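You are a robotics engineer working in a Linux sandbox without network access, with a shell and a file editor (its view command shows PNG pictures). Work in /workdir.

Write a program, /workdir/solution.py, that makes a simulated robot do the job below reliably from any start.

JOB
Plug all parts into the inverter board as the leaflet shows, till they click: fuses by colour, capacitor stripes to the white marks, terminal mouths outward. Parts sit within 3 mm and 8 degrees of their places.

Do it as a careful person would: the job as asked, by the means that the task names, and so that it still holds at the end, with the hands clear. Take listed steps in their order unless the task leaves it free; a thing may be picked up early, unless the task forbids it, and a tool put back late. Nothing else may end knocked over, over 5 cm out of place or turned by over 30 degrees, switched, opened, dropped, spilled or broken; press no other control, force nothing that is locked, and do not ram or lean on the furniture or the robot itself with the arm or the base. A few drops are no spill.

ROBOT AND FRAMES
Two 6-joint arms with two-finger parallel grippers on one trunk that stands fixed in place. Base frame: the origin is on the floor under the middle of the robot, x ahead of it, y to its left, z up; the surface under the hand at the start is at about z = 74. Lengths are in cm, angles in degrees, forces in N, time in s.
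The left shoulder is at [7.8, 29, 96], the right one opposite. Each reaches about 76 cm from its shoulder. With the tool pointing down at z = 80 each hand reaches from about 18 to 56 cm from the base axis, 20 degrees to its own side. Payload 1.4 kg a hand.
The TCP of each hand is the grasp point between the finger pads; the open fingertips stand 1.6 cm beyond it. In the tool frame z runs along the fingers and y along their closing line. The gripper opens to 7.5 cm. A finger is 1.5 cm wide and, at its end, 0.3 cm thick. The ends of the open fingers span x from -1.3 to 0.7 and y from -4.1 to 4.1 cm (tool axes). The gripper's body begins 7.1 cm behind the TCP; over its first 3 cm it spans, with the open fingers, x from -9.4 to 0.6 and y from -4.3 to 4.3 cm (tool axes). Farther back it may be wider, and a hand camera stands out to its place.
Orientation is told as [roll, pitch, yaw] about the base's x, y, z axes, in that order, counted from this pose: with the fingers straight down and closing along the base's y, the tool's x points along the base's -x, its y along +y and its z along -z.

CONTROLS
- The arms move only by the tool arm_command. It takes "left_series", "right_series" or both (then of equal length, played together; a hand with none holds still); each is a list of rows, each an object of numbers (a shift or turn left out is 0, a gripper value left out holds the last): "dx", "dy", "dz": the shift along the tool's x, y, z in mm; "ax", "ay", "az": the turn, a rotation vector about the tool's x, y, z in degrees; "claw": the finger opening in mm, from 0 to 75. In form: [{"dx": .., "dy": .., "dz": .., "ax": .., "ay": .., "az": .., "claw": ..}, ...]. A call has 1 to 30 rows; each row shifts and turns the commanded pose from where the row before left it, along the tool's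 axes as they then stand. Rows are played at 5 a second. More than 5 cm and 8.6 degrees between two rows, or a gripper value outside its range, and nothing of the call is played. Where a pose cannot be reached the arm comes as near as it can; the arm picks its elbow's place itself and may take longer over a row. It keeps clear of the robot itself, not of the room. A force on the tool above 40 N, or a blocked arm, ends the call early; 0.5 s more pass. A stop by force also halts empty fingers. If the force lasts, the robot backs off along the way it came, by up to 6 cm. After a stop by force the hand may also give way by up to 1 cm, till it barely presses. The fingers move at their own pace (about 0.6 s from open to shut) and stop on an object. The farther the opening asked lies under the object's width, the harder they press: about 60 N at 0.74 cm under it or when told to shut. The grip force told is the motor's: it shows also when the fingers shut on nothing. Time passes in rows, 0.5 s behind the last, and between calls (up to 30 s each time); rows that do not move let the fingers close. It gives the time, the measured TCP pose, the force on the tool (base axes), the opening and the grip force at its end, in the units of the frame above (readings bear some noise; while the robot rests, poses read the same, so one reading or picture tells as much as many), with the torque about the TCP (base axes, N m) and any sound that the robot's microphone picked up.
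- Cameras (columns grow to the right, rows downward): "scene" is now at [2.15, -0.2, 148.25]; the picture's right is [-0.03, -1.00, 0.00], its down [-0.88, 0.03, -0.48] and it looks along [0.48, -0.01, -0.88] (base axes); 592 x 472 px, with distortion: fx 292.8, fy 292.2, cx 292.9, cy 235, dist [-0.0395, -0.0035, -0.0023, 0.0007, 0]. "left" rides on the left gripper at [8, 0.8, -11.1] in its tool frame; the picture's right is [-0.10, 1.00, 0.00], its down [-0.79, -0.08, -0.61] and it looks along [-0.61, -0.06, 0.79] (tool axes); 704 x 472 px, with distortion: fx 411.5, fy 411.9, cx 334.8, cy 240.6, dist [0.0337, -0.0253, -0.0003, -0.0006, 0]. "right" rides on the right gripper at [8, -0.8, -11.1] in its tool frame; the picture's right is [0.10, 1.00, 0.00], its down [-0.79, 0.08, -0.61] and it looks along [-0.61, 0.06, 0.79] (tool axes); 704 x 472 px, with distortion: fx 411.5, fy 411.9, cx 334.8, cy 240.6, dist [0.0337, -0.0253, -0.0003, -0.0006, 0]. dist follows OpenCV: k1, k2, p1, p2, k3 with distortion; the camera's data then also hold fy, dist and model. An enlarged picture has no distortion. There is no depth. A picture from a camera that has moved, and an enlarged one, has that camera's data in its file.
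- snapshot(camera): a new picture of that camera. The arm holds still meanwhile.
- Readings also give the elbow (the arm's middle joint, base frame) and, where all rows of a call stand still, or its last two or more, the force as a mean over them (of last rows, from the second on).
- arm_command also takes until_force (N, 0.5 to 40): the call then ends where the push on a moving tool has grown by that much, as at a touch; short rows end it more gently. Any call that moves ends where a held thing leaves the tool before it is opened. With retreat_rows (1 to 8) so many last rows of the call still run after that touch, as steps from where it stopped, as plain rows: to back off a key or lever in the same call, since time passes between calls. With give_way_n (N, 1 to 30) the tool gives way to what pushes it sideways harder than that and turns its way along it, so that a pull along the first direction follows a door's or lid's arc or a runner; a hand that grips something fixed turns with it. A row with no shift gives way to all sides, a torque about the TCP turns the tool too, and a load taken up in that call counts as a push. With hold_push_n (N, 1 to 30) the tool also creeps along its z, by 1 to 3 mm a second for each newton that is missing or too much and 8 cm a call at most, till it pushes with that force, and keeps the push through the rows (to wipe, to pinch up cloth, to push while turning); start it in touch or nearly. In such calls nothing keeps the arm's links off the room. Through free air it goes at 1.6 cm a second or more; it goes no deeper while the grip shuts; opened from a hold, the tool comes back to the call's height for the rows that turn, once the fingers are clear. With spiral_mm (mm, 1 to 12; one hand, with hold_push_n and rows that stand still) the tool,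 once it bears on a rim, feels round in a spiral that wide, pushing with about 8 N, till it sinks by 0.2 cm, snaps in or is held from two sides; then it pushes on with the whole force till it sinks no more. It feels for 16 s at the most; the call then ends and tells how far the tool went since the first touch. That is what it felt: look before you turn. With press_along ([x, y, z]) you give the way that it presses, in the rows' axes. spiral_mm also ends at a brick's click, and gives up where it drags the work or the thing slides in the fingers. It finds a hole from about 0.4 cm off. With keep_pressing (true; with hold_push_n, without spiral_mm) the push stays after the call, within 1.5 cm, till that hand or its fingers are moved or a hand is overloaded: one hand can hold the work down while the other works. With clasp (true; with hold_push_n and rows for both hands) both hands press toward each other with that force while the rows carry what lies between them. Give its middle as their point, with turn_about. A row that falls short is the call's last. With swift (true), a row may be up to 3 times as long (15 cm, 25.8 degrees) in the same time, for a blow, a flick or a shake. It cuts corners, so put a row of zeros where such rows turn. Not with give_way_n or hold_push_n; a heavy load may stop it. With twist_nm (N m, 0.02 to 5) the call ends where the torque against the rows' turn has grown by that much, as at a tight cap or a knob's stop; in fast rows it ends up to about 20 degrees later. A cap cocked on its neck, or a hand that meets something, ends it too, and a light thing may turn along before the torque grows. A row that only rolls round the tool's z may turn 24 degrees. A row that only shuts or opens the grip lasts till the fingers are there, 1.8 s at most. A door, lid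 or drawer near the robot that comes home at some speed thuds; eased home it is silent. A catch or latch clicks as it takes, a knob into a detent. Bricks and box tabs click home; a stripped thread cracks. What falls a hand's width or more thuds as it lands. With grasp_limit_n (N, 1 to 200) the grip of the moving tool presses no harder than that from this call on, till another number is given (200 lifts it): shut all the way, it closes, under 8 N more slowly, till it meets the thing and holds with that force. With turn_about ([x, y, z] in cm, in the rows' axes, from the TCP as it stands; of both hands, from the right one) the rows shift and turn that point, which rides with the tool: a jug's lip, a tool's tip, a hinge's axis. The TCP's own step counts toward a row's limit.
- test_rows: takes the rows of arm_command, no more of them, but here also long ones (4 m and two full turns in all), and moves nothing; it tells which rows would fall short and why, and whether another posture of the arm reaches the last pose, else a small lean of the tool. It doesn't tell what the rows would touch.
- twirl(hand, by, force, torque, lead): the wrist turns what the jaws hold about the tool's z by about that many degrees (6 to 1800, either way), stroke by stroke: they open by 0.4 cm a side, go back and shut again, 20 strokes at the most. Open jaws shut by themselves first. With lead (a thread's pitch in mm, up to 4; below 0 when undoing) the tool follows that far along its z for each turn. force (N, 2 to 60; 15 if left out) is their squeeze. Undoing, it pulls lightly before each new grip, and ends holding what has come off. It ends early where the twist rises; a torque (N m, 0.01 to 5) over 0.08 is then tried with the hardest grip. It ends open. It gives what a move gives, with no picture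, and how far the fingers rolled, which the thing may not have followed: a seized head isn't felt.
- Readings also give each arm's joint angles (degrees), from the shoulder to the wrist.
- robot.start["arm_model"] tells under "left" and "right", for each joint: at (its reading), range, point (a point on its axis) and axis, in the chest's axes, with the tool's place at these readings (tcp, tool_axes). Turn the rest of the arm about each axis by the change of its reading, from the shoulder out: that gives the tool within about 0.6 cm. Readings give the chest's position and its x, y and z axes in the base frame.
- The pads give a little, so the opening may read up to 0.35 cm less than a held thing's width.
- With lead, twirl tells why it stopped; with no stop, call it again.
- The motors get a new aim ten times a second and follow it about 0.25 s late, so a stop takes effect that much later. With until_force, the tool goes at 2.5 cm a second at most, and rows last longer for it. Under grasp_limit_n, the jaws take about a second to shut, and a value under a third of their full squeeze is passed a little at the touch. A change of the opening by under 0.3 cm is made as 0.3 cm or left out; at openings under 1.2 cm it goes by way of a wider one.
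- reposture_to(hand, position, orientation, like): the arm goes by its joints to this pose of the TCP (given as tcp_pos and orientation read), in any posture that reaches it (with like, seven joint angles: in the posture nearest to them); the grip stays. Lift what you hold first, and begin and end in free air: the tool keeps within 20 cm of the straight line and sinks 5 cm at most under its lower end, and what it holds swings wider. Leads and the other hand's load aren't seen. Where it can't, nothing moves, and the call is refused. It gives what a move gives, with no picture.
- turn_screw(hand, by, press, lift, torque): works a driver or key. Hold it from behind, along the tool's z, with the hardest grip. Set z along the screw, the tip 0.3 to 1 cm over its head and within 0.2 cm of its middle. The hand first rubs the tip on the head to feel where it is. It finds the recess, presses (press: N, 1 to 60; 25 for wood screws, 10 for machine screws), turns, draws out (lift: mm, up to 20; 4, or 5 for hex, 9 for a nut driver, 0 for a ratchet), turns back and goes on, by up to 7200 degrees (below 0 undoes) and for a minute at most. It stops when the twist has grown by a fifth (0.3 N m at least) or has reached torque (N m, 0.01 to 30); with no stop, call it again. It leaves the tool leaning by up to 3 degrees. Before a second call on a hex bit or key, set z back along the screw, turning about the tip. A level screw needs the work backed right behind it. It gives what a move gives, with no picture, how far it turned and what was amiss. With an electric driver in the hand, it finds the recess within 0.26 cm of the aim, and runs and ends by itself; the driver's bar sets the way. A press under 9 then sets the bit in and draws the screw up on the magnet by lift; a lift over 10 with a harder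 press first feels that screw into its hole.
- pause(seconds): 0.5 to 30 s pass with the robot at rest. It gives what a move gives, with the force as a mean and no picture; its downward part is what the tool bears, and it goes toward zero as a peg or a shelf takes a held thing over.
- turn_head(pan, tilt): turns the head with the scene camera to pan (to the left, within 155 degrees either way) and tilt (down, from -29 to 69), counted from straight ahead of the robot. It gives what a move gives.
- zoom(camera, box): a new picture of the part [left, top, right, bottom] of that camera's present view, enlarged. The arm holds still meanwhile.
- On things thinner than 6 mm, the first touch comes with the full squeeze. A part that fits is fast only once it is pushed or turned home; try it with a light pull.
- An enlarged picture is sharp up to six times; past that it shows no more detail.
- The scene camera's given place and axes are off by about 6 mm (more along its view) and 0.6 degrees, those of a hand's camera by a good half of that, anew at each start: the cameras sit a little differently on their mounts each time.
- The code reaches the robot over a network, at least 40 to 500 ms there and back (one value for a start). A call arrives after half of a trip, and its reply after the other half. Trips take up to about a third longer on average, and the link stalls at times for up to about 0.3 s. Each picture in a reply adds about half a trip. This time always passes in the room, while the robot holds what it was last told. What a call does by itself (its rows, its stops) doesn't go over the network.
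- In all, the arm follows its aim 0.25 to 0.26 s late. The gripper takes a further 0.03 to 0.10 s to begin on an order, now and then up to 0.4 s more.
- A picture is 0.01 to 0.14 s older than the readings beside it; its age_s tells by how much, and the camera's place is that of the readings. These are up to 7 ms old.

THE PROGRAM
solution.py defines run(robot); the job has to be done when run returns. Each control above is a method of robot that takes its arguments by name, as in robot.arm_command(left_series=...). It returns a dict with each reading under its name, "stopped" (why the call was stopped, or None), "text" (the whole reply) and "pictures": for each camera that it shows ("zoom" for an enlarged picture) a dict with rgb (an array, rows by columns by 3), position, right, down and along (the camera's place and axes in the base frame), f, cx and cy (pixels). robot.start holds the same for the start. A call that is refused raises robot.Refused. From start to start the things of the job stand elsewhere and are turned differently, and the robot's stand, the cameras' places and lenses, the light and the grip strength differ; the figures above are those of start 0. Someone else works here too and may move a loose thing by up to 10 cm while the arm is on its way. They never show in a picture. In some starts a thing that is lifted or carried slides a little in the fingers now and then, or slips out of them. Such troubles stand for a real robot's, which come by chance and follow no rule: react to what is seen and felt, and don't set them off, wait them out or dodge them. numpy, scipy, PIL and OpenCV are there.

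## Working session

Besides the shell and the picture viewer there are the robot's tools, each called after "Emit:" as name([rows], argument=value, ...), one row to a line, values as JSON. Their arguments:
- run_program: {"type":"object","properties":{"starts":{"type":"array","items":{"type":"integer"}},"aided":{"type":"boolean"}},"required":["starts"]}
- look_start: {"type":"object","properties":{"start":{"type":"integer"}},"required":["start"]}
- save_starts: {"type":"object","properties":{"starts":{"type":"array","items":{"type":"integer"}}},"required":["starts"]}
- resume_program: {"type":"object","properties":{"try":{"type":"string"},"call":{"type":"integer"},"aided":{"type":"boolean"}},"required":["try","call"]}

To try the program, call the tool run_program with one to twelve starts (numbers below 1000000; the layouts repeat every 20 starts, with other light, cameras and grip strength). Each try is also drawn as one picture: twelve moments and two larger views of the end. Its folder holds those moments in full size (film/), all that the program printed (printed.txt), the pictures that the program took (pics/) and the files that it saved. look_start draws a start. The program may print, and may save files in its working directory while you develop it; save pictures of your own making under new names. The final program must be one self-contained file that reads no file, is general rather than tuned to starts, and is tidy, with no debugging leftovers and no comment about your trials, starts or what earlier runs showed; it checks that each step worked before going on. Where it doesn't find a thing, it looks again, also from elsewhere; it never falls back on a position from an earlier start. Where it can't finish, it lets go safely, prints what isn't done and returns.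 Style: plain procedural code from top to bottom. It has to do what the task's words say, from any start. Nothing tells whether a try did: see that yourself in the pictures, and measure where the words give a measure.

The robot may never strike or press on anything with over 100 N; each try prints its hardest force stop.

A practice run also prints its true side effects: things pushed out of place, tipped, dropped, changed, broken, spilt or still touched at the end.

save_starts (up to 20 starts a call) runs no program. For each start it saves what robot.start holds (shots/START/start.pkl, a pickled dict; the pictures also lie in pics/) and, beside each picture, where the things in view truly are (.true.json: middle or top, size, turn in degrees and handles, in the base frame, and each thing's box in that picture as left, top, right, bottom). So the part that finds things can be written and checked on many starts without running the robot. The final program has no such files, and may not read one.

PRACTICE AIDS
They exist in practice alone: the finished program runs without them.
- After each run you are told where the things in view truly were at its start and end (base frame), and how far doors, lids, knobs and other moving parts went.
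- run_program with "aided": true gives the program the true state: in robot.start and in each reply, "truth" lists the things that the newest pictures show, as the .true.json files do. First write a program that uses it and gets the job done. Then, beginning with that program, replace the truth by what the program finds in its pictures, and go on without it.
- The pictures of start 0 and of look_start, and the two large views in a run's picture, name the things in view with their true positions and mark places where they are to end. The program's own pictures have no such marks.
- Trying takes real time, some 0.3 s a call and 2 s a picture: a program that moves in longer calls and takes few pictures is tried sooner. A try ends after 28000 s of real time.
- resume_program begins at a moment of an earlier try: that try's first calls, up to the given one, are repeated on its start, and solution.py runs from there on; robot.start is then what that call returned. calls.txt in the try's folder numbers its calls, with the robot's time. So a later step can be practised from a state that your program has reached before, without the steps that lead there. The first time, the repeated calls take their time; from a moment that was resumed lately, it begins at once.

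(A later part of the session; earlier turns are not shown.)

```bash
cd /workdir; wc src/*.py dev/*.py; cat build.py; cat src/s1_geometry.py src/s2_models.py
```

```text
   149    759   4993 src/s1_geometry.py
   221   1492  10755 src/s2_models.py
   197   1381   9067 src/s3_vision.py
   232   1209   9390 src/s4_arms.py
   170   1030   7445 src/s5_room.py
    89    548   4267 src/s6_setup.py
   216   1526  11633 src/s7_find.py
   233   1829  13156 src/s8_plan.py
    23     90   1473 dev/ba.py
    34    100   2205 dev/boardm.py
    17     64    764 dev/data.py
    53    177   3845 dev/e1.py
    50    169   3456 dev/e2.py
    15     50    856 dev/e3.py
    45    113   2228 dev/kin.py
    25     83   1272 dev/lib.py
    63    197   2808 dev/mot.py
    38    140   3834 dev/partm.py
    14     59   1043 dev/plot.py
    31    128   1895 dev/tail.py
   150    444   8482 dev/vis.py
  2065  11588 104867 total
import sys,glob
src=''.join(open(f).read() for f in sorted(glob.glob('/workdir/src/s*.py')))
for f in sys.argv[1:]: src+=open(f).read()
open('/workdir/solution.py','w').write(src); compile(src,'solution.py','exec')
"""Plugs all parts into the inverter board, in the leaflet's order.

Lengths are in cm and angles in degrees. A pose is a 4x4 matrix. The world frame is the base frame, made exact on
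the board: all cameras and both arms are calibrated against it.
"""
import itertools
from types import SimpleNamespace

import cv2
import numpy as np
from scipy.spatial import ConvexHull
from scipy.spatial.transform import Rotation

S = SimpleNamespace()  # the robot and all that is known about the bench


class Trouble(Exception):
    """A step did not work out."""


# ---------------------------------------------------------------- geometry

def rot(vector):
    return cv2.Rodrigues(np.radians(np.array(vector, float)))[0]


def rotvec(R):
    return np.degrees(Rotation.from_matrix(R).as_rotvec())


def pose(place=(0, 0, 0), R=None):
    T = np.eye(4)
    T[:3, 3] = place
    if R is not None:
        T[:3, :3] = R
    return T


def turn(x=0, y=0, z=0):
    return pose(R=rot([x, y, z]))


def inv(T):
    return pose(-T[:3, :3].T @ T[:3, 3], T[:3, :3].T)


def carry(T, points):
    return np.asarray(points) @ T[:3, :3].T + T[:3, 3]


def nudge(T, step):
    """T shifted and turned along its own axes."""
    return T @ pose(step[:3], rot(step[3:]))


def offset(A, B):
    """The nudge that takes A to B."""
    D = inv(A) @ B
    return np.r_[D[:3, 3], rotvec(D[:3, :3])]


def between(A, B, share):
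    return nudge(A, offset(A, B) * share)


def norm(v):
    return np.linalg.norm(v, axis=-1)


def unit(v):
    return v / norm(v)[..., None]


def box(*spans):
    """Corners of a box; a span is a (low, high) pair or a centred width."""
    return np.array(list(itertools.product(*[(-s / 2, s / 2) if np.isscalar(s) else s for s in spans])), float)


def rod(rings, corners=24, arc=None):
    """Corners of a round body about z, from (radius, height) rings."""
    a = np.radians(np.arange(corners) * 360 / corners if arc is None else np.linspace(*arc, corners))
    return np.vstack([np.c_[r * np.cos(a), r * np.sin(a), np.full(corners, z)] for r, z in rings])


def planes(points):
    faces = ConvexHull(points).equations
    return faces[np.unique(faces.round(4) + 0., axis=0, return_index=True)[1]]


# ---------------------------------------------------------------- the arms

HANDS = ('left', 'right')
SIDE = {'left': 1, 'right': -1}
OTHER = {'left': 'right', 'right': 'left'}
DOWN = np.diag([-1., 1, -1])
LOW = np.array([-148., -88, 10, -88, 12, -118])
HIGH = np.array([173., 118, 175, 88, 168, 118])


def chain(hand, q):
    """Tool pose, joint places and joint axes at the six joint angles q."""
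    s = SIDE[hand]
    places = np.array([[6, 30 * s, 96], [8, 30 * s, 96], [8, 30 * s, 122.4], [32.5, 30 * s, 128.4],
                       [32.5, 30 * s, 121], [32.5, 30 * s, 121]])
    axes = np.array([[0., 0, -s], [0, 1, 0], [0, 1, 0], [0, 1, 0], [s, 0, 0], [0, 0, s]])
    T = np.eye(4)
    for j, angle in enumerate(q - np.array([0, 0, 90, 90, 90, 0])):
        R = rot(axes[j] * angle)
        link = pose(places[j] - R @ places[j], R)
        places[j], axes[j] = carry(T, places[j]), T[:3, :3] @ axes[j]
        T = T @ link
    return T @ pose([28.1, 30 * s, 104.37], DOWN), places, axes


def forward(hand, q):
    return chain(hand, q)[0]


def inverse(hand, T):
    """Joint angles for a tool pose, or for a stack of them. Out of reach, the elbow's angle is out of range."""
    s, x, z = SIDE[hand], T[..., :3, 0], T[..., :3, 2]
    wrist = T[..., :3, 3] - 16.63 * z - 4.4 * x - [6, 30 * s, 96]
    swing = np.arctan2(wrist[..., 1], wrist[..., 0])
    cos, sin = np.cos(swing), np.sin(swing)
    pitch = np.arctan2(-z[..., 0] * cos - z[..., 1] * sin, -z[..., 2])
    out = np.hypot(wrist[..., 0], wrist[..., 1]) - 2 + 7.4 * np.sin(pitch)
    up = wrist[..., 2] + 7.4 * np.cos(pitch)
    upper, fore = 26.4, np.hypot(24.5, 6)
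    c = (out ** 2 + up ** 2 - upper ** 2 - fore ** 2) / (2 * upper * fore)
    bend = np.arccos(np.clip(c, -1, 1))
    shoulder = np.arctan2(out, up) - np.arctan2(fore * np.sin(bend), upper + fore * np.cos(bend))
    elbow = np.where(c > 1, -c, bend + np.arctan2(6, 24.5))
    axis = np.stack([cos * np.cos(pitch), sin * np.cos(pitch), -np.sin(pitch)], -1)
    roll = np.arctan2(-(axis * T[..., :3, 1]).sum(-1), -(axis * x).sum(-1))
    lean = np.arcsin(np.clip(z[..., 1] * cos - z[..., 0] * sin, -1, 1))
    return np.degrees(np.stack([-s * swing, shoulder, elbow, np.pi + pitch - shoulder - elbow,
                                np.pi / 2 + s * lean, s * roll], -1))


def slack(q):
    """How far the nearest joint is from its end; an almost straight elbow counts as at its end."""
    return np.minimum(np.minimum(q - LOW, HIGH - q).min(-1), q[..., 2] - 16)


def joint_twists(hand, q, frame):
    """How a frame fixed to the tool is nudged by one degree of each joint (6 x 6)."""
    tool, places, axes = chain(hand, q)
    T = tool @ frame
    return np.c_[np.radians(np.cross(axes, T[:3, 3] - places)) @ T[:3, :3], axes @ T[:3, :3]].T


# ---------------------------------------------------------------- shapes of the things

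# The ranges of hue, saturation and value of each colour, in a light in which the bench's wood looks like WOOD.
WOOD = np.array([200, 170, 122], np.float32)
ANY_HUE = (-99, 399)
SHADES = {
    'wood': ((32, 41), (0.31, 0.49), (0.3, 1.3)),
    'foam': ((-38, -9), (0.17, 0.47), (0.5, 1.8)),
    'dark': (ANY_HUE, (0, 0.28), (0, 0.48)),
    'grey': (ANY_HUE, (0, 0.15), (0.4, 1.0)),
    'white': (ANY_HUE, (0, 0.2), (0.7, 2)),
    'blue': ((212, 245), (0.25, 1), (0.15, 2)),
    'red': ((-5, 8), (0.38, 0.8), (0.2, 0.85)),
    'green': ((118, 155), (0.35, 0.9), (0.25, 2)),
    'yellow': ((43, 68), (0.52, 1), (0.55, 2)),
    'orange': ((14, 32), (0.56, 1), (0.6, 2)),
    'copper': ((15, 38), (0.52, 1), (0.1, 0.65)),
}
COLOURS = list(SHADES)


def build(pieces, pitch=0.12):
    """Makes a model for the camera from convex pieces (corners, colour or None, weight of its edges).

    Edge rows: place, direction, the normals of both faces, weight. Skin rows: place, normal, colour, piece.
    """
    edges, skin, solids = [], [np.zeros((0, 8))], []
    rng = np.random.default_rng(0)
    for k, (corners, colour, weight) in enumerate(pieces):
        hull = ConvexHull(corners)
        normals = hull.equations[:, :3]
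        if hull.volume / hull.area > 0.012:
            solids.append(planes(corners))
        for i, c in itertools.product(range(len(normals)), range(3)):
            j = hull.neighbors[i, c]
            a, b = corners[hull.simplices[i, c - 1]], corners[hull.simplices[i, c - 2]]
            if weight and j > i and normals[i] @ normals[j] < 0.9999 and norm(b - a) > 0.06:
                n = max(1, int(norm(b - a) / pitch))
                edges.append(np.c_[a + (np.arange(n)[:, None] + 0.5) / n * (b - a),
                                   np.tile(np.r_[unit(b - a), normals[i], normals[j], weight], (n, 1))])
        if colour:
            faces = corners[hull.simplices]
            area = np.cumsum(norm(np.cross(faces[:, 1] - faces[:, 0], faces[:, 2] - faces[:, 0])) / 2)
            n = int(area[-1] * 10) + 1
            i = np.searchsorted(area, (np.arange(n) + 0.5) / n * area[-1])
            skin.append(np.c_[np.einsum('nk,nkd->nd', rng.dirichlet([1.6] * 3, n), faces[i]), normals[i],
                              np.tile([COLOURS.index(colour), k], (n, 1))])
    edges, skin = np.vstack(edges), np.vstack(skin)
    for k, piece in enumerate(pieces):
        faces = planes(piece[0])
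        edges = edges[(edges[:, :3] @ faces[:, :3].T + faces[:, 3]).max(1) > -0.004]
        skin = skin[((skin[:, :3] @ faces[:, :3].T + faces[:, 3]).max(1) > 0.001) | (skin[:, 7] == k)]
    return SimpleNamespace(edges=edges, skin=skin, solids=solids, corners=np.vstack([p[0] for p in pieces]))


def print_at(z):
    return z - 0.01, z + 0.01


def disc(radius, z, corners=12):
    return rod([(radius, h) for h in print_at(z)], corners)


def sector(radius, z, half):
    return np.vstack([rod([(radius, h) for h in print_at(z)], 9, (180 - half, 180 + half)),
                      [[0, 0, h] for h in print_at(z)]])


def pairs(x, y):
    return sorted({(a * x, b * y) for a in (-1, 1) for b in (-1, 1)})


def pins(places, length):
    return [(rod([(0.055, 0), (0.055, 0.12 - length), (0.02, -length)], 8) + [x, y, 0], None, 1) for x, y in places]


def blades(places, width, length):
    return [(box(width, 0.08, (-length, 0)) + [x, y, 0], None, 1) for x, y in places]


def capacitor_shape():
    return [(rod([(1.15, 0), (1.256, 0.106), (1.256, 3.894), (1.15, 4)]), 'blue', 1),
            (disc(1.06, 4, 24), 'dark', 1), (sector(1.06, 4.01, 66), 'white', 1),
            (rod([(1.27, 0.07), (1.27, 3.88)], 4, (158, 202)), 'white', 1)] + pins(pairs(0.5, 0), 0.7)


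def relay_shape():
    return [(box(2.75, 2.02, (0, 0.54)), 'dark', 1),
            (box(2.73, 1.99, (0.54, 3.27)), 'grey', 1)] + blades(pairs(0.8, 0.5), 0.47, 0.8)


def fuse_shape(colour):
    return [(box(2.85, 0.68, (0, 1.84)), colour, 1),
            (box(2.9, 0.87, (1.84, 2.15)), colour, 1)] + blades(pairs(0.8, 0), 0.77, 1.1)


def driver_shape():
    return [(box(4.4, 1.12, (0, 2.78)), 'red', 1)] + blades([(-0.73, 0)], 2.2, 0.73) + blades([(1.45, 0)], 0.68, 0.73)


def terminal_shape():
    ways = (-0.76, 0, 0.76)
    return ([(box(1.56, 2.35, (0, 1.85)), 'green', 1), (box((0.3, 0.78), 2.12, print_at(1.85)), 'dark', 1)]
            + [(box(print_at(0.78), 0.53, (0.47, 1.18)) + [0, y, 0], 'dark', 1) for y in ways]
            + [(disc(0.24, 1.85) + [-0.2, y, 0], 'grey', 1) for y in ways] + pins([(-0.3, y) for y in ways], 0.83))


def heat_sink_shape():
    fins = [(box(0.18, 2.36, (0.48, 3.38)) + [0.5525 * k, 0, 0], 'grey', 1 if abs(k) == 4 else 0.5)
            for k in range(-4, 5)]
    return [(box(4.6, 2.36, (0, 0.48)), 'grey', 1)] + fins + pins(pairs(1.6, 0), 0.8)


def transformer_shape():
    winding = np.vstack([box(x, y, (0.63, 2.34)) for x, y in ((2.24, 2.29), (2.06, 2.71), (1.64, 2.89))])
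    return ([(box(3.6, 1.57, (0.04, 2.94)), 'dark', 1), (winding, 'yellow', 1),
             (box(1.53, 2.14, print_at(2.52)), 'yellow', 1)]
            + [(box(2.44, 2.97, z), 'dark', 1) for z in ((0.28, 0.63), (2.34, 2.52))]
            + [(box(3.39, 0.48, (0, 0.28)) + [0, y, 0], 'dark', 1) for y in (-1.11, 1.11)] + pins(pairs(1.1, 0.8), 0.8))


def choke_shape():
    tube = np.radians([-90, -54, -18, 18, 54, 90])
    ring = rod(zip(1.12 + 0.41 * np.cos(tube), 0.41 * np.sin(tube)), 18)[:, [0, 2, 1]] + [0, 0, 1.95]
    return [(box(3.4, 1.53, (0, 0.39)), 'white', 1), (ring, 'copper', 0.4)] + pins(pairs(1.1, 0), 0.73)


def kind(shape, colour, size, pin, flat=1, ways=2, faces=None):
    """A kind of part. Its frame lies in the middle of the face that sits on the board, z up, x as on the board.

    size: the body; pin: length of the pins; flat: the axis that points up when it lies; ways: 2 if a half turn about z
    leaves it alike; faces: the boxes within which fingers that close along x or along y find a hold.
    """
    whole = (size[0], size[1], (0, size[2]))
    return SimpleNamespace(model=build(shape), colour=colour, size=np.array(size), pin=pin, flat=flat, ways=ways,
                           faces=[box(*face) for face in faces or (whole, whole)])


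KINDS = {
    'choke': kind(choke_shape(), 'copper', (3.4, 1.56, 3.5), 0.73, faces=((3.4, 1.5, (0, 2.3)), (2.4, 1.1, (0.5, 3.4)))),
    'transformer': kind(transformer_shape(), 'yellow', (3.6, 3.0, 2.95), 0.8,
                        faces=((3.6, 1.6, (0, 2.95)), (2.4, 3.0, (0.3, 2.5)))),
    'capacitor': kind(capacitor_shape(), 'blue', (2.5, 2.5, 4.0), 0.7, flat=0, ways=1,
                      faces=((2.5, 1.0, (0, 4)), (1.0, 2.5, (0, 4)))),
    'driver': kind(driver_shape(), 'red', (4.4, 1.16, 2.8), 0.73, ways=1),
    'heat sink': kind(heat_sink_shape(), 'grey', (4.6, 2.4, 3.4), 0.8),
    'relay': kind(relay_shape(), 'grey', (2.78, 2.05, 3.3), 0.8),
    'yellow fuse': kind(fuse_shape('yellow'), 'yellow', (2.9, 0.86, 2.17), 1.1),
    'green fuse': kind(fuse_shape('green'), 'green', (2.9, 0.86, 2.17), 1.1),
    'orange fuse': kind(fuse_shape('orange'), 'orange', (2.9, 0.86, 2.17), 1.1),
    'terminal': kind(terminal_shape(), 'green', (1.58, 2.38, 1.87), 0.83, flat=0, ways=1),
}

# The leaflet's steps, in order. Places are in the board's frame: x along it toward the terminals, z up from its face.
STEPS = [
    [('choke', (-3.6, -0.2, 0)), ('transformer', (-9.5, -0.2, 0))],
    [('capacitor', (x, 5.2, 0)) for x in (-0.4, -5.2, -10)],
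    [('heat sink', (6.5, 5.4, 0)), ('driver', (5, -5, 0.9))],
    [('relay', (x, 0, 1)) for x in (2, 7)],
    [('orange fuse', (-1.4, -4.8, 1.3)), ('green fuse', (-5.8, -4.8, 1.3)), ('yellow fuse', (-10.2, -4.8, 1.3))],
    [('terminal', (11.8, y, 0.9)) for y in (0.2, -4.8)],
]
SOCKETS = {'driver': (4.8, 1.2), 'relay': (3.2, 2.4), 'fuse': (3.4, 1.3), 'terminal': (2.0, 2.6)}
TABLE_Z, FOAM_Z, BOARD_Z = 74., 75.4, 76.2


def board_shape():
    """The board's outline, its sockets and the print round each place."""
    pieces = [box(27, 16, (-0.02, 0)), box(1.46, 13.95, (0, 0.27)) + [13.95, 0, 0],
              box(1.46, 13.95, (0, 0.27)) - [13.95, 0, 0]]
    frames = {'choke': (3.55, 1.76, 1.1, 0), 'transformer': (3.75, 3.15, 1.1, 0.8), 'heat sink': (4.76, 2.57, 1.6, 0)}
    for name, (x, y, z) in itertools.chain(*STEPS):
        name = name.replace('heat sink', 'heat_sink').split()[-1].replace('_', ' ')
        marks = [box(*SOCKETS[name], (0, z))] if name in SOCKETS else []
        if name in frames:
            w, t, *pitch = frames[name]
            marks += [box(w + 0.13, t + 0.13, print_at(0)), box(w - 0.13, t - 0.13, print_at(0.008))]
            marks += [disc(r, h) + [a, b, 0] for a, b in pairs(*pitch) for r, h in ((0.29, 0.016), (0.11, 0.024))]
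        elif name == 'capacitor':
            marks += [sector(1.82, 0, 55), disc(0.29, 0) + [0.5, 0, 0]]
            marks += [disc(0.11, 0.008) + [a, 0, 0] for a in (-0.5, 0.5)]
        elif name == 'fuse':
            marks += [box(3.26, 1.26, print_at(0)) - [0, 1.6, 0]]
            marks += [box(0.84, 0.16, print_at(z)) + [a, 0, 0] for a in (-0.8, 0.8)]
        elif name == 'relay':
            marks += [box(0.52, 0.16, print_at(z)) + [a, b, 0] for a, b in pairs(0.8, 0.5)]
        elif name == 'driver':
            marks += [box(span, 0.2, print_at(z)) for span in ((-1.82, 0.42), (1.08, 1.82))]
        else:
            marks += [disc(0.12, z) + [-0.3, b, 0] for b in (-0.76, 0, 0.76)]
        pieces += [mark + [x, y, 0] for mark in marks]
    return [(piece, None, 1) for piece in pieces]


BOARD = build(board_shape(), 0.25)
FOAM = build([(box(12.4, 28, (-1.4, 0)), None, 1)], 0.3)

# Sections through a finger in the tool frame, from its tip back: z, the span in x, the span in y from the gap's edge.
FINGER = [(1.5, (-0.73, 0.54), (-0.01, 0.26)), (-1.33, (-2.6, 0.68), (-0.01, 0.63)),
          (-4.0, (-4.2, 0.73), (0.12, 1.72)), (-7.1, (-8.0, 0.7), (0.33, 2.9))]


def finger_pieces(gap):
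    cuts = [box(x, y, (z,)) + [0, gap / 2, 0] for z, x, y in FINGER]
    return [np.vstack(pair) * [1, s, 1] for s in (-1, 1) for pair in zip(cuts, cuts[1:])]


def hand_solids(gap):
    """What a hand hides from a camera, in the tool frame."""
    return [planes(p) for p in finger_pieces(gap) + [box((-9.4, 1.1), 11, (-10.3, -6.8)),
                                                     box((-7.6, -1.2), 6.4, (-21, -10.3))]]


def finger_model(gap):
    """The long edges and the tips of the fingers."""
    model = build([(piece, None, 1) for piece in finger_pieces(gap)])
    z, lengthwise = model.edges[:, 2], abs(model.edges[:, 5]) > 0.3
    model.edges = model.edges[(lengthwise & (z > -5.5)) | (z > 1.2)]
    return model
```

```bash
cd /workdir; cat src/s3_vision.py src/s4_arms.py
```

```text
# ---------------------------------------------------------------- fitting shapes to pictures
# A picture carries its camera's pose in the world ('pose') and the solids that hide things in it ('hiders').

def moved(solids, T, grow=0.):
    back = inv(T)
    return [faces @ back - [0, 0, 0, grow] for faces in solids]


def hidden(points, eye, solids):
    """Which points lie behind one of the convex solids, seen from the eye."""
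    if not solids or not len(points):
        return np.zeros(len(points), bool)
    faces = np.vstack(solids).astype(np.float32)
    firsts = np.cumsum([0] + [len(s) for s in solids[:-1]])
    a = faces[:, :3] @ points.T.astype(np.float32) + (faces[:, 3:] + np.float32(0.012))
    b = (faces[:, :3] @ eye + faces[:, 3] + 0.012).astype(np.float32)[:, None]
    t = a / (a - b + np.float32(1e-9))
    enter = np.maximum.reduceat(np.where(a > 0, np.where(b > 0, 2, t), 0), firsts)
    leave = np.minimum.reduceat(np.where(b > 0, t, 1), firsts)
    return (enter < leave).any(0)


def lens(pic, C):
    """Pixels of points given in the camera's frame."""
    depth = np.maximum(C[..., 2], 0.1)
    x, y = C[..., 0] / depth, C[..., 1] / depth
    if 'dist' in pic:
        k1, k2, p1, p2, k3 = pic['dist']
        r = np.minimum(x * x + y * y, 2)
        scale = 1 + r * (k1 + r * (k2 + r * k3))
        x, y = x * scale + 2 * p1 * x * y + p2 * (r + 2 * x * x), y * scale + p1 * (r + 2 * y * y) + 2 * p2 * x * y
    return np.stack([pic['f'] * x + pic['cx'], pic.get('fy', pic['f']) * y + pic['cy']], -1)


def pixel(pic, points):
    return lens(pic, carry(inv(pic['pose']), points))


def sight(pic, uv):
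    """The direction in the world in which a pixel looks."""
    d = np.array([0., 0, 1])
    for _ in range(5):
        d[:2] += (uv - lens(pic, d)) / pic['f']
    return pic['pose'][:3, :3] @ unit(d)


def ground(pic, uv, z):
    """The point at height z that a pixel shows."""
    d = sight(pic, uv)
    return pic['pose'][:3, 3] + d * (z - pic['pose'][2, 3]) / min(d[2], -0.05)


def in_frame(pic, points, rim=3):
    uv = pixel(pic, points)
    return ((uv > rim) & (uv < np.array(pic['rgb'].shape[1::-1]) - 1 - rim)).all(-1)


def unhidden(rows, model, pic, T):
    rows = rows[in_frame(pic, carry(T, rows[:, :3]))]
    eye = carry(inv(T), pic['pose'][:3, 3])
    rows = rows[~hidden(rows[:, :3], eye, model.solids)]
    return rows[~hidden(carry(T, rows[:, :3]), pic['pose'][:3, 3], pic['hiders'])]


def seen_edges(model, pic, T):
    """The outlines and creases of a model at pose T that the picture should show."""
    rows = model.edges
    view = unit(carry(inv(T), pic['pose'][:3, 3]) - rows[:, :3])
    a, b = (view * rows[:, 6:9]).sum(1), (view * rows[:, 9:12]).sum(1)
    crease = ((rows[:, 6:9] * rows[:, 9:12]).sum(1) < 0.6) & (a > 0.06) & (b > 0.06)
    return unhidden(rows[((a > 0) != (b > 0)) | crease], model, pic, T)


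def seen_skin(model, pic, T):
    """Skin rows that the picture should show, with how squarely they face it in the last column."""
    rows = model.skin.copy()
    rows[:, 7] = (unit(carry(inv(T), pic['pose'][:3, 3]) - rows[:, :3]) * rows[:, 3:6]).sum(1)
    return unhidden(rows[rows[:, 7] > 0.15], model, pic, T)


def edge_pixels(pic, T, rows):
    """Camera-frame places, pixels, normals in the picture and weights of edge rows."""
    T = inv(pic['pose']) @ T
    C = carry(T, rows[:, :3])
    uv = lens(pic, C)
    along = lens(pic, C + 0.01 * rows[:, 3:6] @ T[:3, :3].T) - uv
    length = norm(along) + 1e-9
    weight = np.minimum(1, length * C[:, 2] / pic['f'] / 0.007) * rows[:, 12]
    return C, uv, along[:, ::-1] * [-1, 1] / length[:, None], weight


def log_colours(pic):
    if 'log' not in pic:
        pic['log'] = np.log(cv2.GaussianBlur(pic['rgb'].astype(np.float32), (0, 0), 0.7) + 25)
    return pic['log']


def nearest_edges(pic, uv, normals, reach):
    """How far along each normal the picture has an edge, and how clear that edge is."""
    d = np.arange(-np.ceil(2 * reach) - 2, np.ceil(2 * reach) + 2.1, 0.5)
    places = (uv[:, None] + d[:, None] * normals[:, None]).astype(np.float32)
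    aside = (normals[:, None, ::-1] * [1.2, -1.2]).astype(np.float32)
    profile = np.exp(sum(cv2.remap(log_colours(pic), places + s * aside, None, cv2.INTER_LINEAR,
                                   borderMode=cv2.BORDER_REPLICATE) for s in (-1, 0, 1)) / 3)
    slope, d = norm(profile[:, 3:] - profile[:, :-3]) / 1.5, (d[3:] + d[:-3]) / 2
    clear = slope / (slope + 0.025 * (profile[:, 3:] + profile[:, :-3]).mean(2))
    clear[:, 1:-1] *= (slope[:, 1:-1] >= slope[:, :-2]) & (slope[:, 1:-1] > slope[:, 2:])
    k = (clear * np.exp(-0.5 * (d / reach) ** 2))[:, 1:-1].argmax(1) + 1
    i = np.arange(len(k))
    a, b, c = slope[i, k - 1], slope[i, k], slope[i, k + 1]
    return d[k] + 0.25 * np.clip((a - c) / (a - 2 * b + c - 1e-6), -1, 1), clear[i, k] ** 2


def fit(model, pics, T, sigma, prior=None, frame=np.eye(4), reaches=(4, 3, 2, 1.5, 1.2, 1.2)):
    """Moves a model from pose T onto the edges in the pictures.

    sigma: how far it may stray from the prior pose, as a nudge of the given frame of the model.
    Returns the pose, the information matrix of that nudge and the share of edges that match.
    """
    prior = T if prior is None else prior
    stiffness = np.diag(1 / np.square(sigma))
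    for n, reach in enumerate(reaches):
        if n % 2 == 0:
            views = [(pic, rows) for pic in pics for rows in [seen_edges(model, pic, T)] if len(rows) > 9]
        if not views:
            return T, np.zeros((6, 6)), 0.
        table = []
        for pic, rows in views:
            C, uv, normals, weight = edge_pixels(pic, T, rows)
            F = inv(pic['pose']) @ T @ frame
            g = pic['f'] / C[:, 2:] * np.c_[normals, -(normals * C[:, :2]).sum(1) / C[:, 2]]
            table.append(np.column_stack([g @ F[:3, :3], np.radians(np.cross(C - F[:3, 3], g)) @ F[:3, :3],
                                          *nearest_edges(pic, uv, normals, reach), weight]))
        table = np.vstack(table)
        J, (miss, clear, weight) = table[:, :6], table[:, 6:].T
        pull, step = stiffness @ offset(prior @ frame, T @ frame), np.zeros(6)
        for width in (1, 0.6, 0.45, 0.45):
            w = weight * clear / (1 + ((miss - J @ step) / (reach * width)) ** 2) ** 2 * 0.6 / reach ** 2
            information = J.T @ (J * w[:, None])
            step = np.linalg.solve(information + stiffness, J.T @ (w * miss) - pull)
        T = nudge(T @ frame, step) @ inv(frame)
    return T, information, (weight * clear * np.exp(-0.5 * ((miss - J @ step) / 0.9) ** 2)).sum() / weight.sum()


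def edge_field(pic, blur):
    """The direction (as a doubled angle) and clearness of the edges at each pixel."""
    if ('field', blur) not in pic:
        gx, gy = (cv2.Sobel(log_colours(pic), -1, *order, scale=1 / 8) for order in ((1, 0), (0, 1)))
        xx, yy, xy = (gx * gx).sum(2), (gy * gy).sum(2), (gx * gy).sum(2)
        field = np.dstack([xx - yy, 2 * xy]) / (xx + yy + 0.005)[..., None]
        pic['field', blur] = cv2.GaussianBlur(field, (0, 0), blur).reshape(-1, 2) * np.float32(np.hypot(1, blur / 1.2))
    return pic['field', blur]


def shift_grid(radius, step):
    line = np.arange(-(radius // step), radius // step + 1) * step
    grid = np.stack(np.meshgrid(line, line), -1).reshape(-1, 2)
    return grid[norm(grid) <= radius + 0.5].astype(int)


def shifted_pixels(pic, uv, shifts):
    height, width = pic['rgb'].shape[:2]
    u, v = np.rint(uv).astype(int).T[:, :, None]
    return np.clip(v + shifts[:, 1], 0, height - 1) * width + np.clip(u + shifts[:, 0], 0, width - 1)


def edge_scores(model, pic, T, shifts, blur):
    """How well the model's edges lie on the picture's, for each shift in pixels."""
    rows = seen_edges(model, pic, T)
    if len(rows) < 10:
        return np.zeros(len(shifts))
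    _, uv, normals, weight = edge_pixels(pic, T, rows[::len(rows) // 300 + 1])
    field, i = edge_field(pic, blur), shifted_pixels(pic, uv, shifts)
    x, y = normals.T
    return ((weight * (x * x - y * y)) @ field[i, 0] + (weight * 2 * x * y) @ field[i, 1]) / weight.sum()


def swung(pic, T, shift):
    """Pose T, swung about the camera so that it appears shifted by so many pixels."""
    middle, eye = np.array(pic['rgb'].shape[1::-1]) / 2, pic['pose'][:3, 3]
    swing = rot(np.degrees(np.cross(sight(pic, middle), sight(pic, middle + shift))))
    return pose(eye - swing @ eye, swing) @ T


def search(model, pic, guesses, radius, sigma, keep=2):
    """Looks for a large model round several guessed poses and fits the best of them."""
    shifts, found = shift_grid(radius, 4), []
    for T in guesses:
        scores = edge_scores(model, pic, T, shifts, 2.5)
        found.append((scores.max(), swung(pic, T, shifts[scores.argmax()])))
    fits = []
    for _, T in sorted(found, key=lambda f: -f[0])[:keep]:
        T = fit(model, [pic], T, sigma, reaches=(8, 8, 6, 5, 4, 3))[0]
        fits.append(fit(model, [pic], T, sigma, reaches=(3, 2, 2, 1.5, 1.2, 1.2)))
    return max(fits, key=lambda f: f[2])


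# ---------------------------------------------------------------- readings and calibration
# Each arm has 24 corrections: joint offsets, joint give under load, a nudge of its base and one of its camera.

CORRECTION_MEAN = np.r_[np.zeros(6), 0, 0.05, 0.02, 0.27, 0.15, 0, np.zeros(12)]
CORRECTION_SIGMA = np.r_[0.7, 0.5, 0.5, 2.5, 1.8, 1.5, 0.01, 0.04, 0.04, 0.12, 0.2, 0.01,
                         1.2, 0.7, 0.7, 0.4, 0.5, 0.5, 0.3, 0.3, 0.3, 0.25, 0.25, 0.25]
BACKLASH = np.array([0.17, 0.07, 0.02, 0.05, 0.05, 0.06])


def call(name, **arguments):
    reply = getattr(S.robot, name)(**arguments)
    if 'left_tcp_pos' in reply:
        S.now = reply
    return reply


def read_tool(hand):
    R = Rotation.from_euler('xyz', S.now[hand + '_orientation'], degrees=True).as_matrix()
    return pose(S.now[hand + '_tcp_pos'], R @ DOWN)


def gap(hand):
    return S.now[hand + '_finger_gap']


def joints(hand):
    """The joint readings, made finer with the reading of the tool's place."""
    q = np.delete(S.now[hand + '_joint angles'], 2)
    miss = carry(inv(forward(hand, q)), S.now[hand + '_tcp_pos'])
    return q + np.linalg.lstsq(joint_twists(hand, q, np.eye(4))[:3], miss, rcond=0.05)[0]


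def loads(hand, q):
    """The torque (N m) that the arm's weight puts on each joint."""
    tool, places, axes = chain(hand, q)
    centres = np.vstack([(places[1:4] + places[2:5]) / 2, places[4], carry(tool, [-3.5, 0, -9])])
    weights = np.array([0.128, 0.098, 0.044, 0.039, 0.078]) * (np.arange(1, 6) >= np.arange(6)[:, None])
    arms = ((centres - places[:, None]) * weights[..., None]).sum(1)
    return arms[:, 0] * axes[:, 1] - arms[:, 1] * axes[:, 0]


def stand(hand):
    shoulder = pose([6, 30 * SIDE[hand], 96])
    return nudge(shoulder, S.correction[hand][12:18]) @ inv(shoulder)


def mount(hand):
    return nudge(S.mount[hand], S.correction[hand][18:])


def true_joints(hand, q):
    return q + S.correction[hand][:6] + S.correction[hand][6:12] * loads(hand, q)


def settled_joints(hand):
    """The joint readings, less the play that the last motion has taken up."""
    q = joints(hand)
    return q - BACKLASH * S.way[hand]


def tool_at(hand, q):
    return stand(hand) @ forward(hand, true_joints(hand, q))


def tool(hand):
    """Where the tool truly is."""
    return tool_at(hand, settled_joints(hand))


def rough_joints(hand, T):
    """The readings at which the tool is about at T, or at each of a stack of poses."""
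    c = S.correction[hand]
    return inverse(hand, inv(stand(hand)) @ T) - c[:6] - c[6:12] * [0, 10, 5.2, 0.4, 0, 0]


def solve(hand, T):
    """The readings at which the tool is truly at T."""
    q = rough_joints(hand, T)
    return q + inverse(hand, inv(stand(hand)) @ T) - true_joints(hand, q)


def weigh(information, shift, angle):
    """A whitening matrix for a fit, with a floor under its errors."""
    spread = np.linalg.inv(information + 1e-4 * np.eye(6)) + np.diag([shift ** 2] * 3 + [angle ** 2] * 3)
    return np.linalg.cholesky(np.linalg.inv(spread)).T


def calibrate(hand):
    """Fits the arm's corrections to all sightings of the board and of the hand's own fingers."""
    for _ in range(3):
        c = S.correction[hand]
        A, b = [np.diag(1 / CORRECTION_SIGMA)], [(CORRECTION_MEAN - c) / CORRECTION_SIGMA]
        for q, seen, white in S.sightings[hand][-60:] + S.finger_sightings[hand]:
            frame = mount(hand) @ seen
            J = np.zeros((6, 24))
            J[:, 18:] = lever(seen)
            if q is None:
                miss = offset(frame, np.eye(4))
            else:
                miss = offset(tool_at(hand, q) @ frame, S.board)
                J[:, :6] = joint_twists(hand, true_joints(hand, q), frame)
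                J[:, 6:12] = J[:, :6] * loads(hand, q)
                J[:, 12:18] = lever(inv(pose([6, 30 * SIDE[hand], 96])) @ S.board)
            trust = 1 if _ == 0 else 1 / np.sqrt(1 + norm(white @ miss) ** 2 / 25)
            A.append(trust * white @ J)
            b.append(trust * white @ miss)
        S.correction[hand] = c + np.linalg.lstsq(np.vstack(A), np.concatenate(b), rcond=None)[0]


def lever(T):
    """How a frame that lies at T in another is nudged by a nudge of that other (6 x 6)."""
    R = T[:3, :3]
    return np.block([[R.T, (np.radians(np.cross(np.eye(3), T[:3, 3])) @ R).T], [np.zeros((3, 3)), R.T]])


# ---------------------------------------------------------------- pictures

def given_pose(pic):
    U, _, V = np.linalg.svd(np.c_[pic['right'], pic['down'], pic['along']])
    return pose(pic['position'], U @ V)


def hiders(skip=None):
    """The hands and the seated parts, as solids in the world."""
    solids = [s for hand in HANDS for s in moved(hand_solids(gap(hand)), tool(hand), 0.06)]
    for part in S.parts:
        if part.seated and part is not skip:
            solids += moved([planes(box(*part.kind.size[:2], (0, part.kind.size[2])))], part.pose, 0.08)
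    return solids


def dress(pic, camera, skip):
    pic = dict(pic, camera=camera, hiders=hiders(skip))
    pic['pose'] = S.scene_fix @ given_pose(pic) if camera == 'scene' else tool(camera) @ mount(camera)
    return pic


def snapshot(camera, skip=None):
    pic = dress(call('snapshot', camera=camera)['pictures'][camera], camera, skip)
    S.lens[camera] = pic
    return pic


def zoom(camera, point, times, skip=None):
    """An enlarged picture round a point of the world."""
    whole = dict(S.lens[camera])
    if camera != 'scene':
        whole['pose'] = tool(camera) @ mount(camera)
    size = np.array(whole['rgb'].shape[1::-1])
    corner = np.clip(pixel(whole, point) - size / times / 2, 0, size - size / times)
    reply = call('zoom', camera=camera, box=[int(v) for v in (*corner, *(corner + size / times))])
    return dress(reply['pictures']['zoom'], camera, skip)


# ---------------------------------------------------------------- moving
# S.aim holds the commanded joints. Friction keeps each joint behind its aim by S.lag, so fine moves aim that far ahead.

def rows_to(hand, aims):
    """Rows that take the commanded pose through the given joint angles."""
    rows, q, A = [], S.aim[hand], forward(hand, S.aim[hand])
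    for aim in aims:
        for count in itertools.count(1):
            poses = [A] + [forward(hand, q + (aim - q) * (k + 1) / count) for k in range(count)]
            steps = np.array([offset(a, b) for a, b in zip(poses, poses[1:])])
            if norm(steps[:, :3]).max() < 4 and norm(steps[:, 3:]).max() < 8.4:
                break
        rows += [dict(zip(('dx', 'dy', 'dz', 'ax', 'ay', 'az'), (s * [10, 10, 10, 1, 1, 1]).tolist())) for s in steps]
        q, A = aim, poses[-1]
    return rows


def play(hand, aims, claw=None, rest=1, **options):
    """Plays a path of commanded joint angles. Returns the text of the replies."""
    aims = [np.clip(aim, LOW + 0.3, HIGH - 0.3) for aim in aims]
    rows = rows_to(hand, aims) + [{'dx': 0.} for _ in range(rest)]
    if claw is not None:
        rows[0]['claw'] = float(np.clip(10 * claw, 0, 75))
    before, text = joints(hand), ''
    S.aim[hand] = aims[-1] if aims else S.aim[hand]
    for first in range(0, len(rows), 30):
        reply = call('arm_command', **{hand + '_series': rows[first:first + 30]}, **options)
        text += reply['text']
        if reply['stopped']:
            S.aim[hand], S.adrift[hand] = joints(hand), True
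            raise Trouble('the %s arm was stopped: %s' % (hand, reply['stopped']))
    q = joints(hand)
    ahead = S.aim[hand] - q
    S.way[hand] = np.where(abs(q - before) > 0.15, np.sign(np.where(abs(ahead) > 0.2, ahead, q - before)), S.way[hand])
    return text


def anchor(hand):
    """Makes the commanded pose a known one again. The hand has to be in free air."""
    q = np.clip(joints(hand), LOW + 1, HIGH - 1)
    T = forward(hand, q)
    angles = Rotation.from_matrix(T[:3, :3] @ DOWN).as_euler('xyz', degrees=True)
    try:
        call('reposture_to', hand=hand, position=T[:3, 3].tolist(), orientation=angles.tolist(),
             like=np.insert(q, 2, 0).tolist())
        S.adrift[hand] = False
    except S.robot.Refused:
        pass
    S.aim[hand] = q


def leading(hand, path):
    """Aims that make the joints follow a path of wanted angles in spite of their friction, and their ways of turning."""
    path = np.vstack([settled_joints(hand), path])
    way = np.sign(path[-1] - path[0]) * (abs(path[-1] - path[0]) > 0.12)
    lead = way * (np.where(way > 0, *S.lag[hand]) + BACKLASH)
    aims = path + np.where(way == 0, S.way[hand] * BACKLASH, lead)
    return list(aims), way


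def glide(hand, goal, speed=2.5, learn=True, **options):
    """Moves the tool in a straight line to a true pose, at so many cm a second."""
    start, before = tool(hand), joints(hand)
    step = offset(start, goal)
    count = int(max(norm(step[:3]) * 5 / speed, norm(step[3:]) / speed, 1.5) + 0.5)
    aims, way = leading(hand, [solve(hand, between(start, goal, (k + 1) / count)) for k in range(count)])
    text = play(hand, aims, **{'rest': 2, **options})
    if learn:
        lag = (S.aim[hand] - joints(hand)) * way
        for side, known in zip((1, -1), S.lag[hand]):
            known += np.where((way == side) & (abs(joints(hand) - before) > 0.8), 0.5 * (np.clip(lag, 0, 2.2) - known), 0)
    return text


def grip(hand, opening, **options):
    return play(hand, [], claw=opening, rest=3, **options)
```

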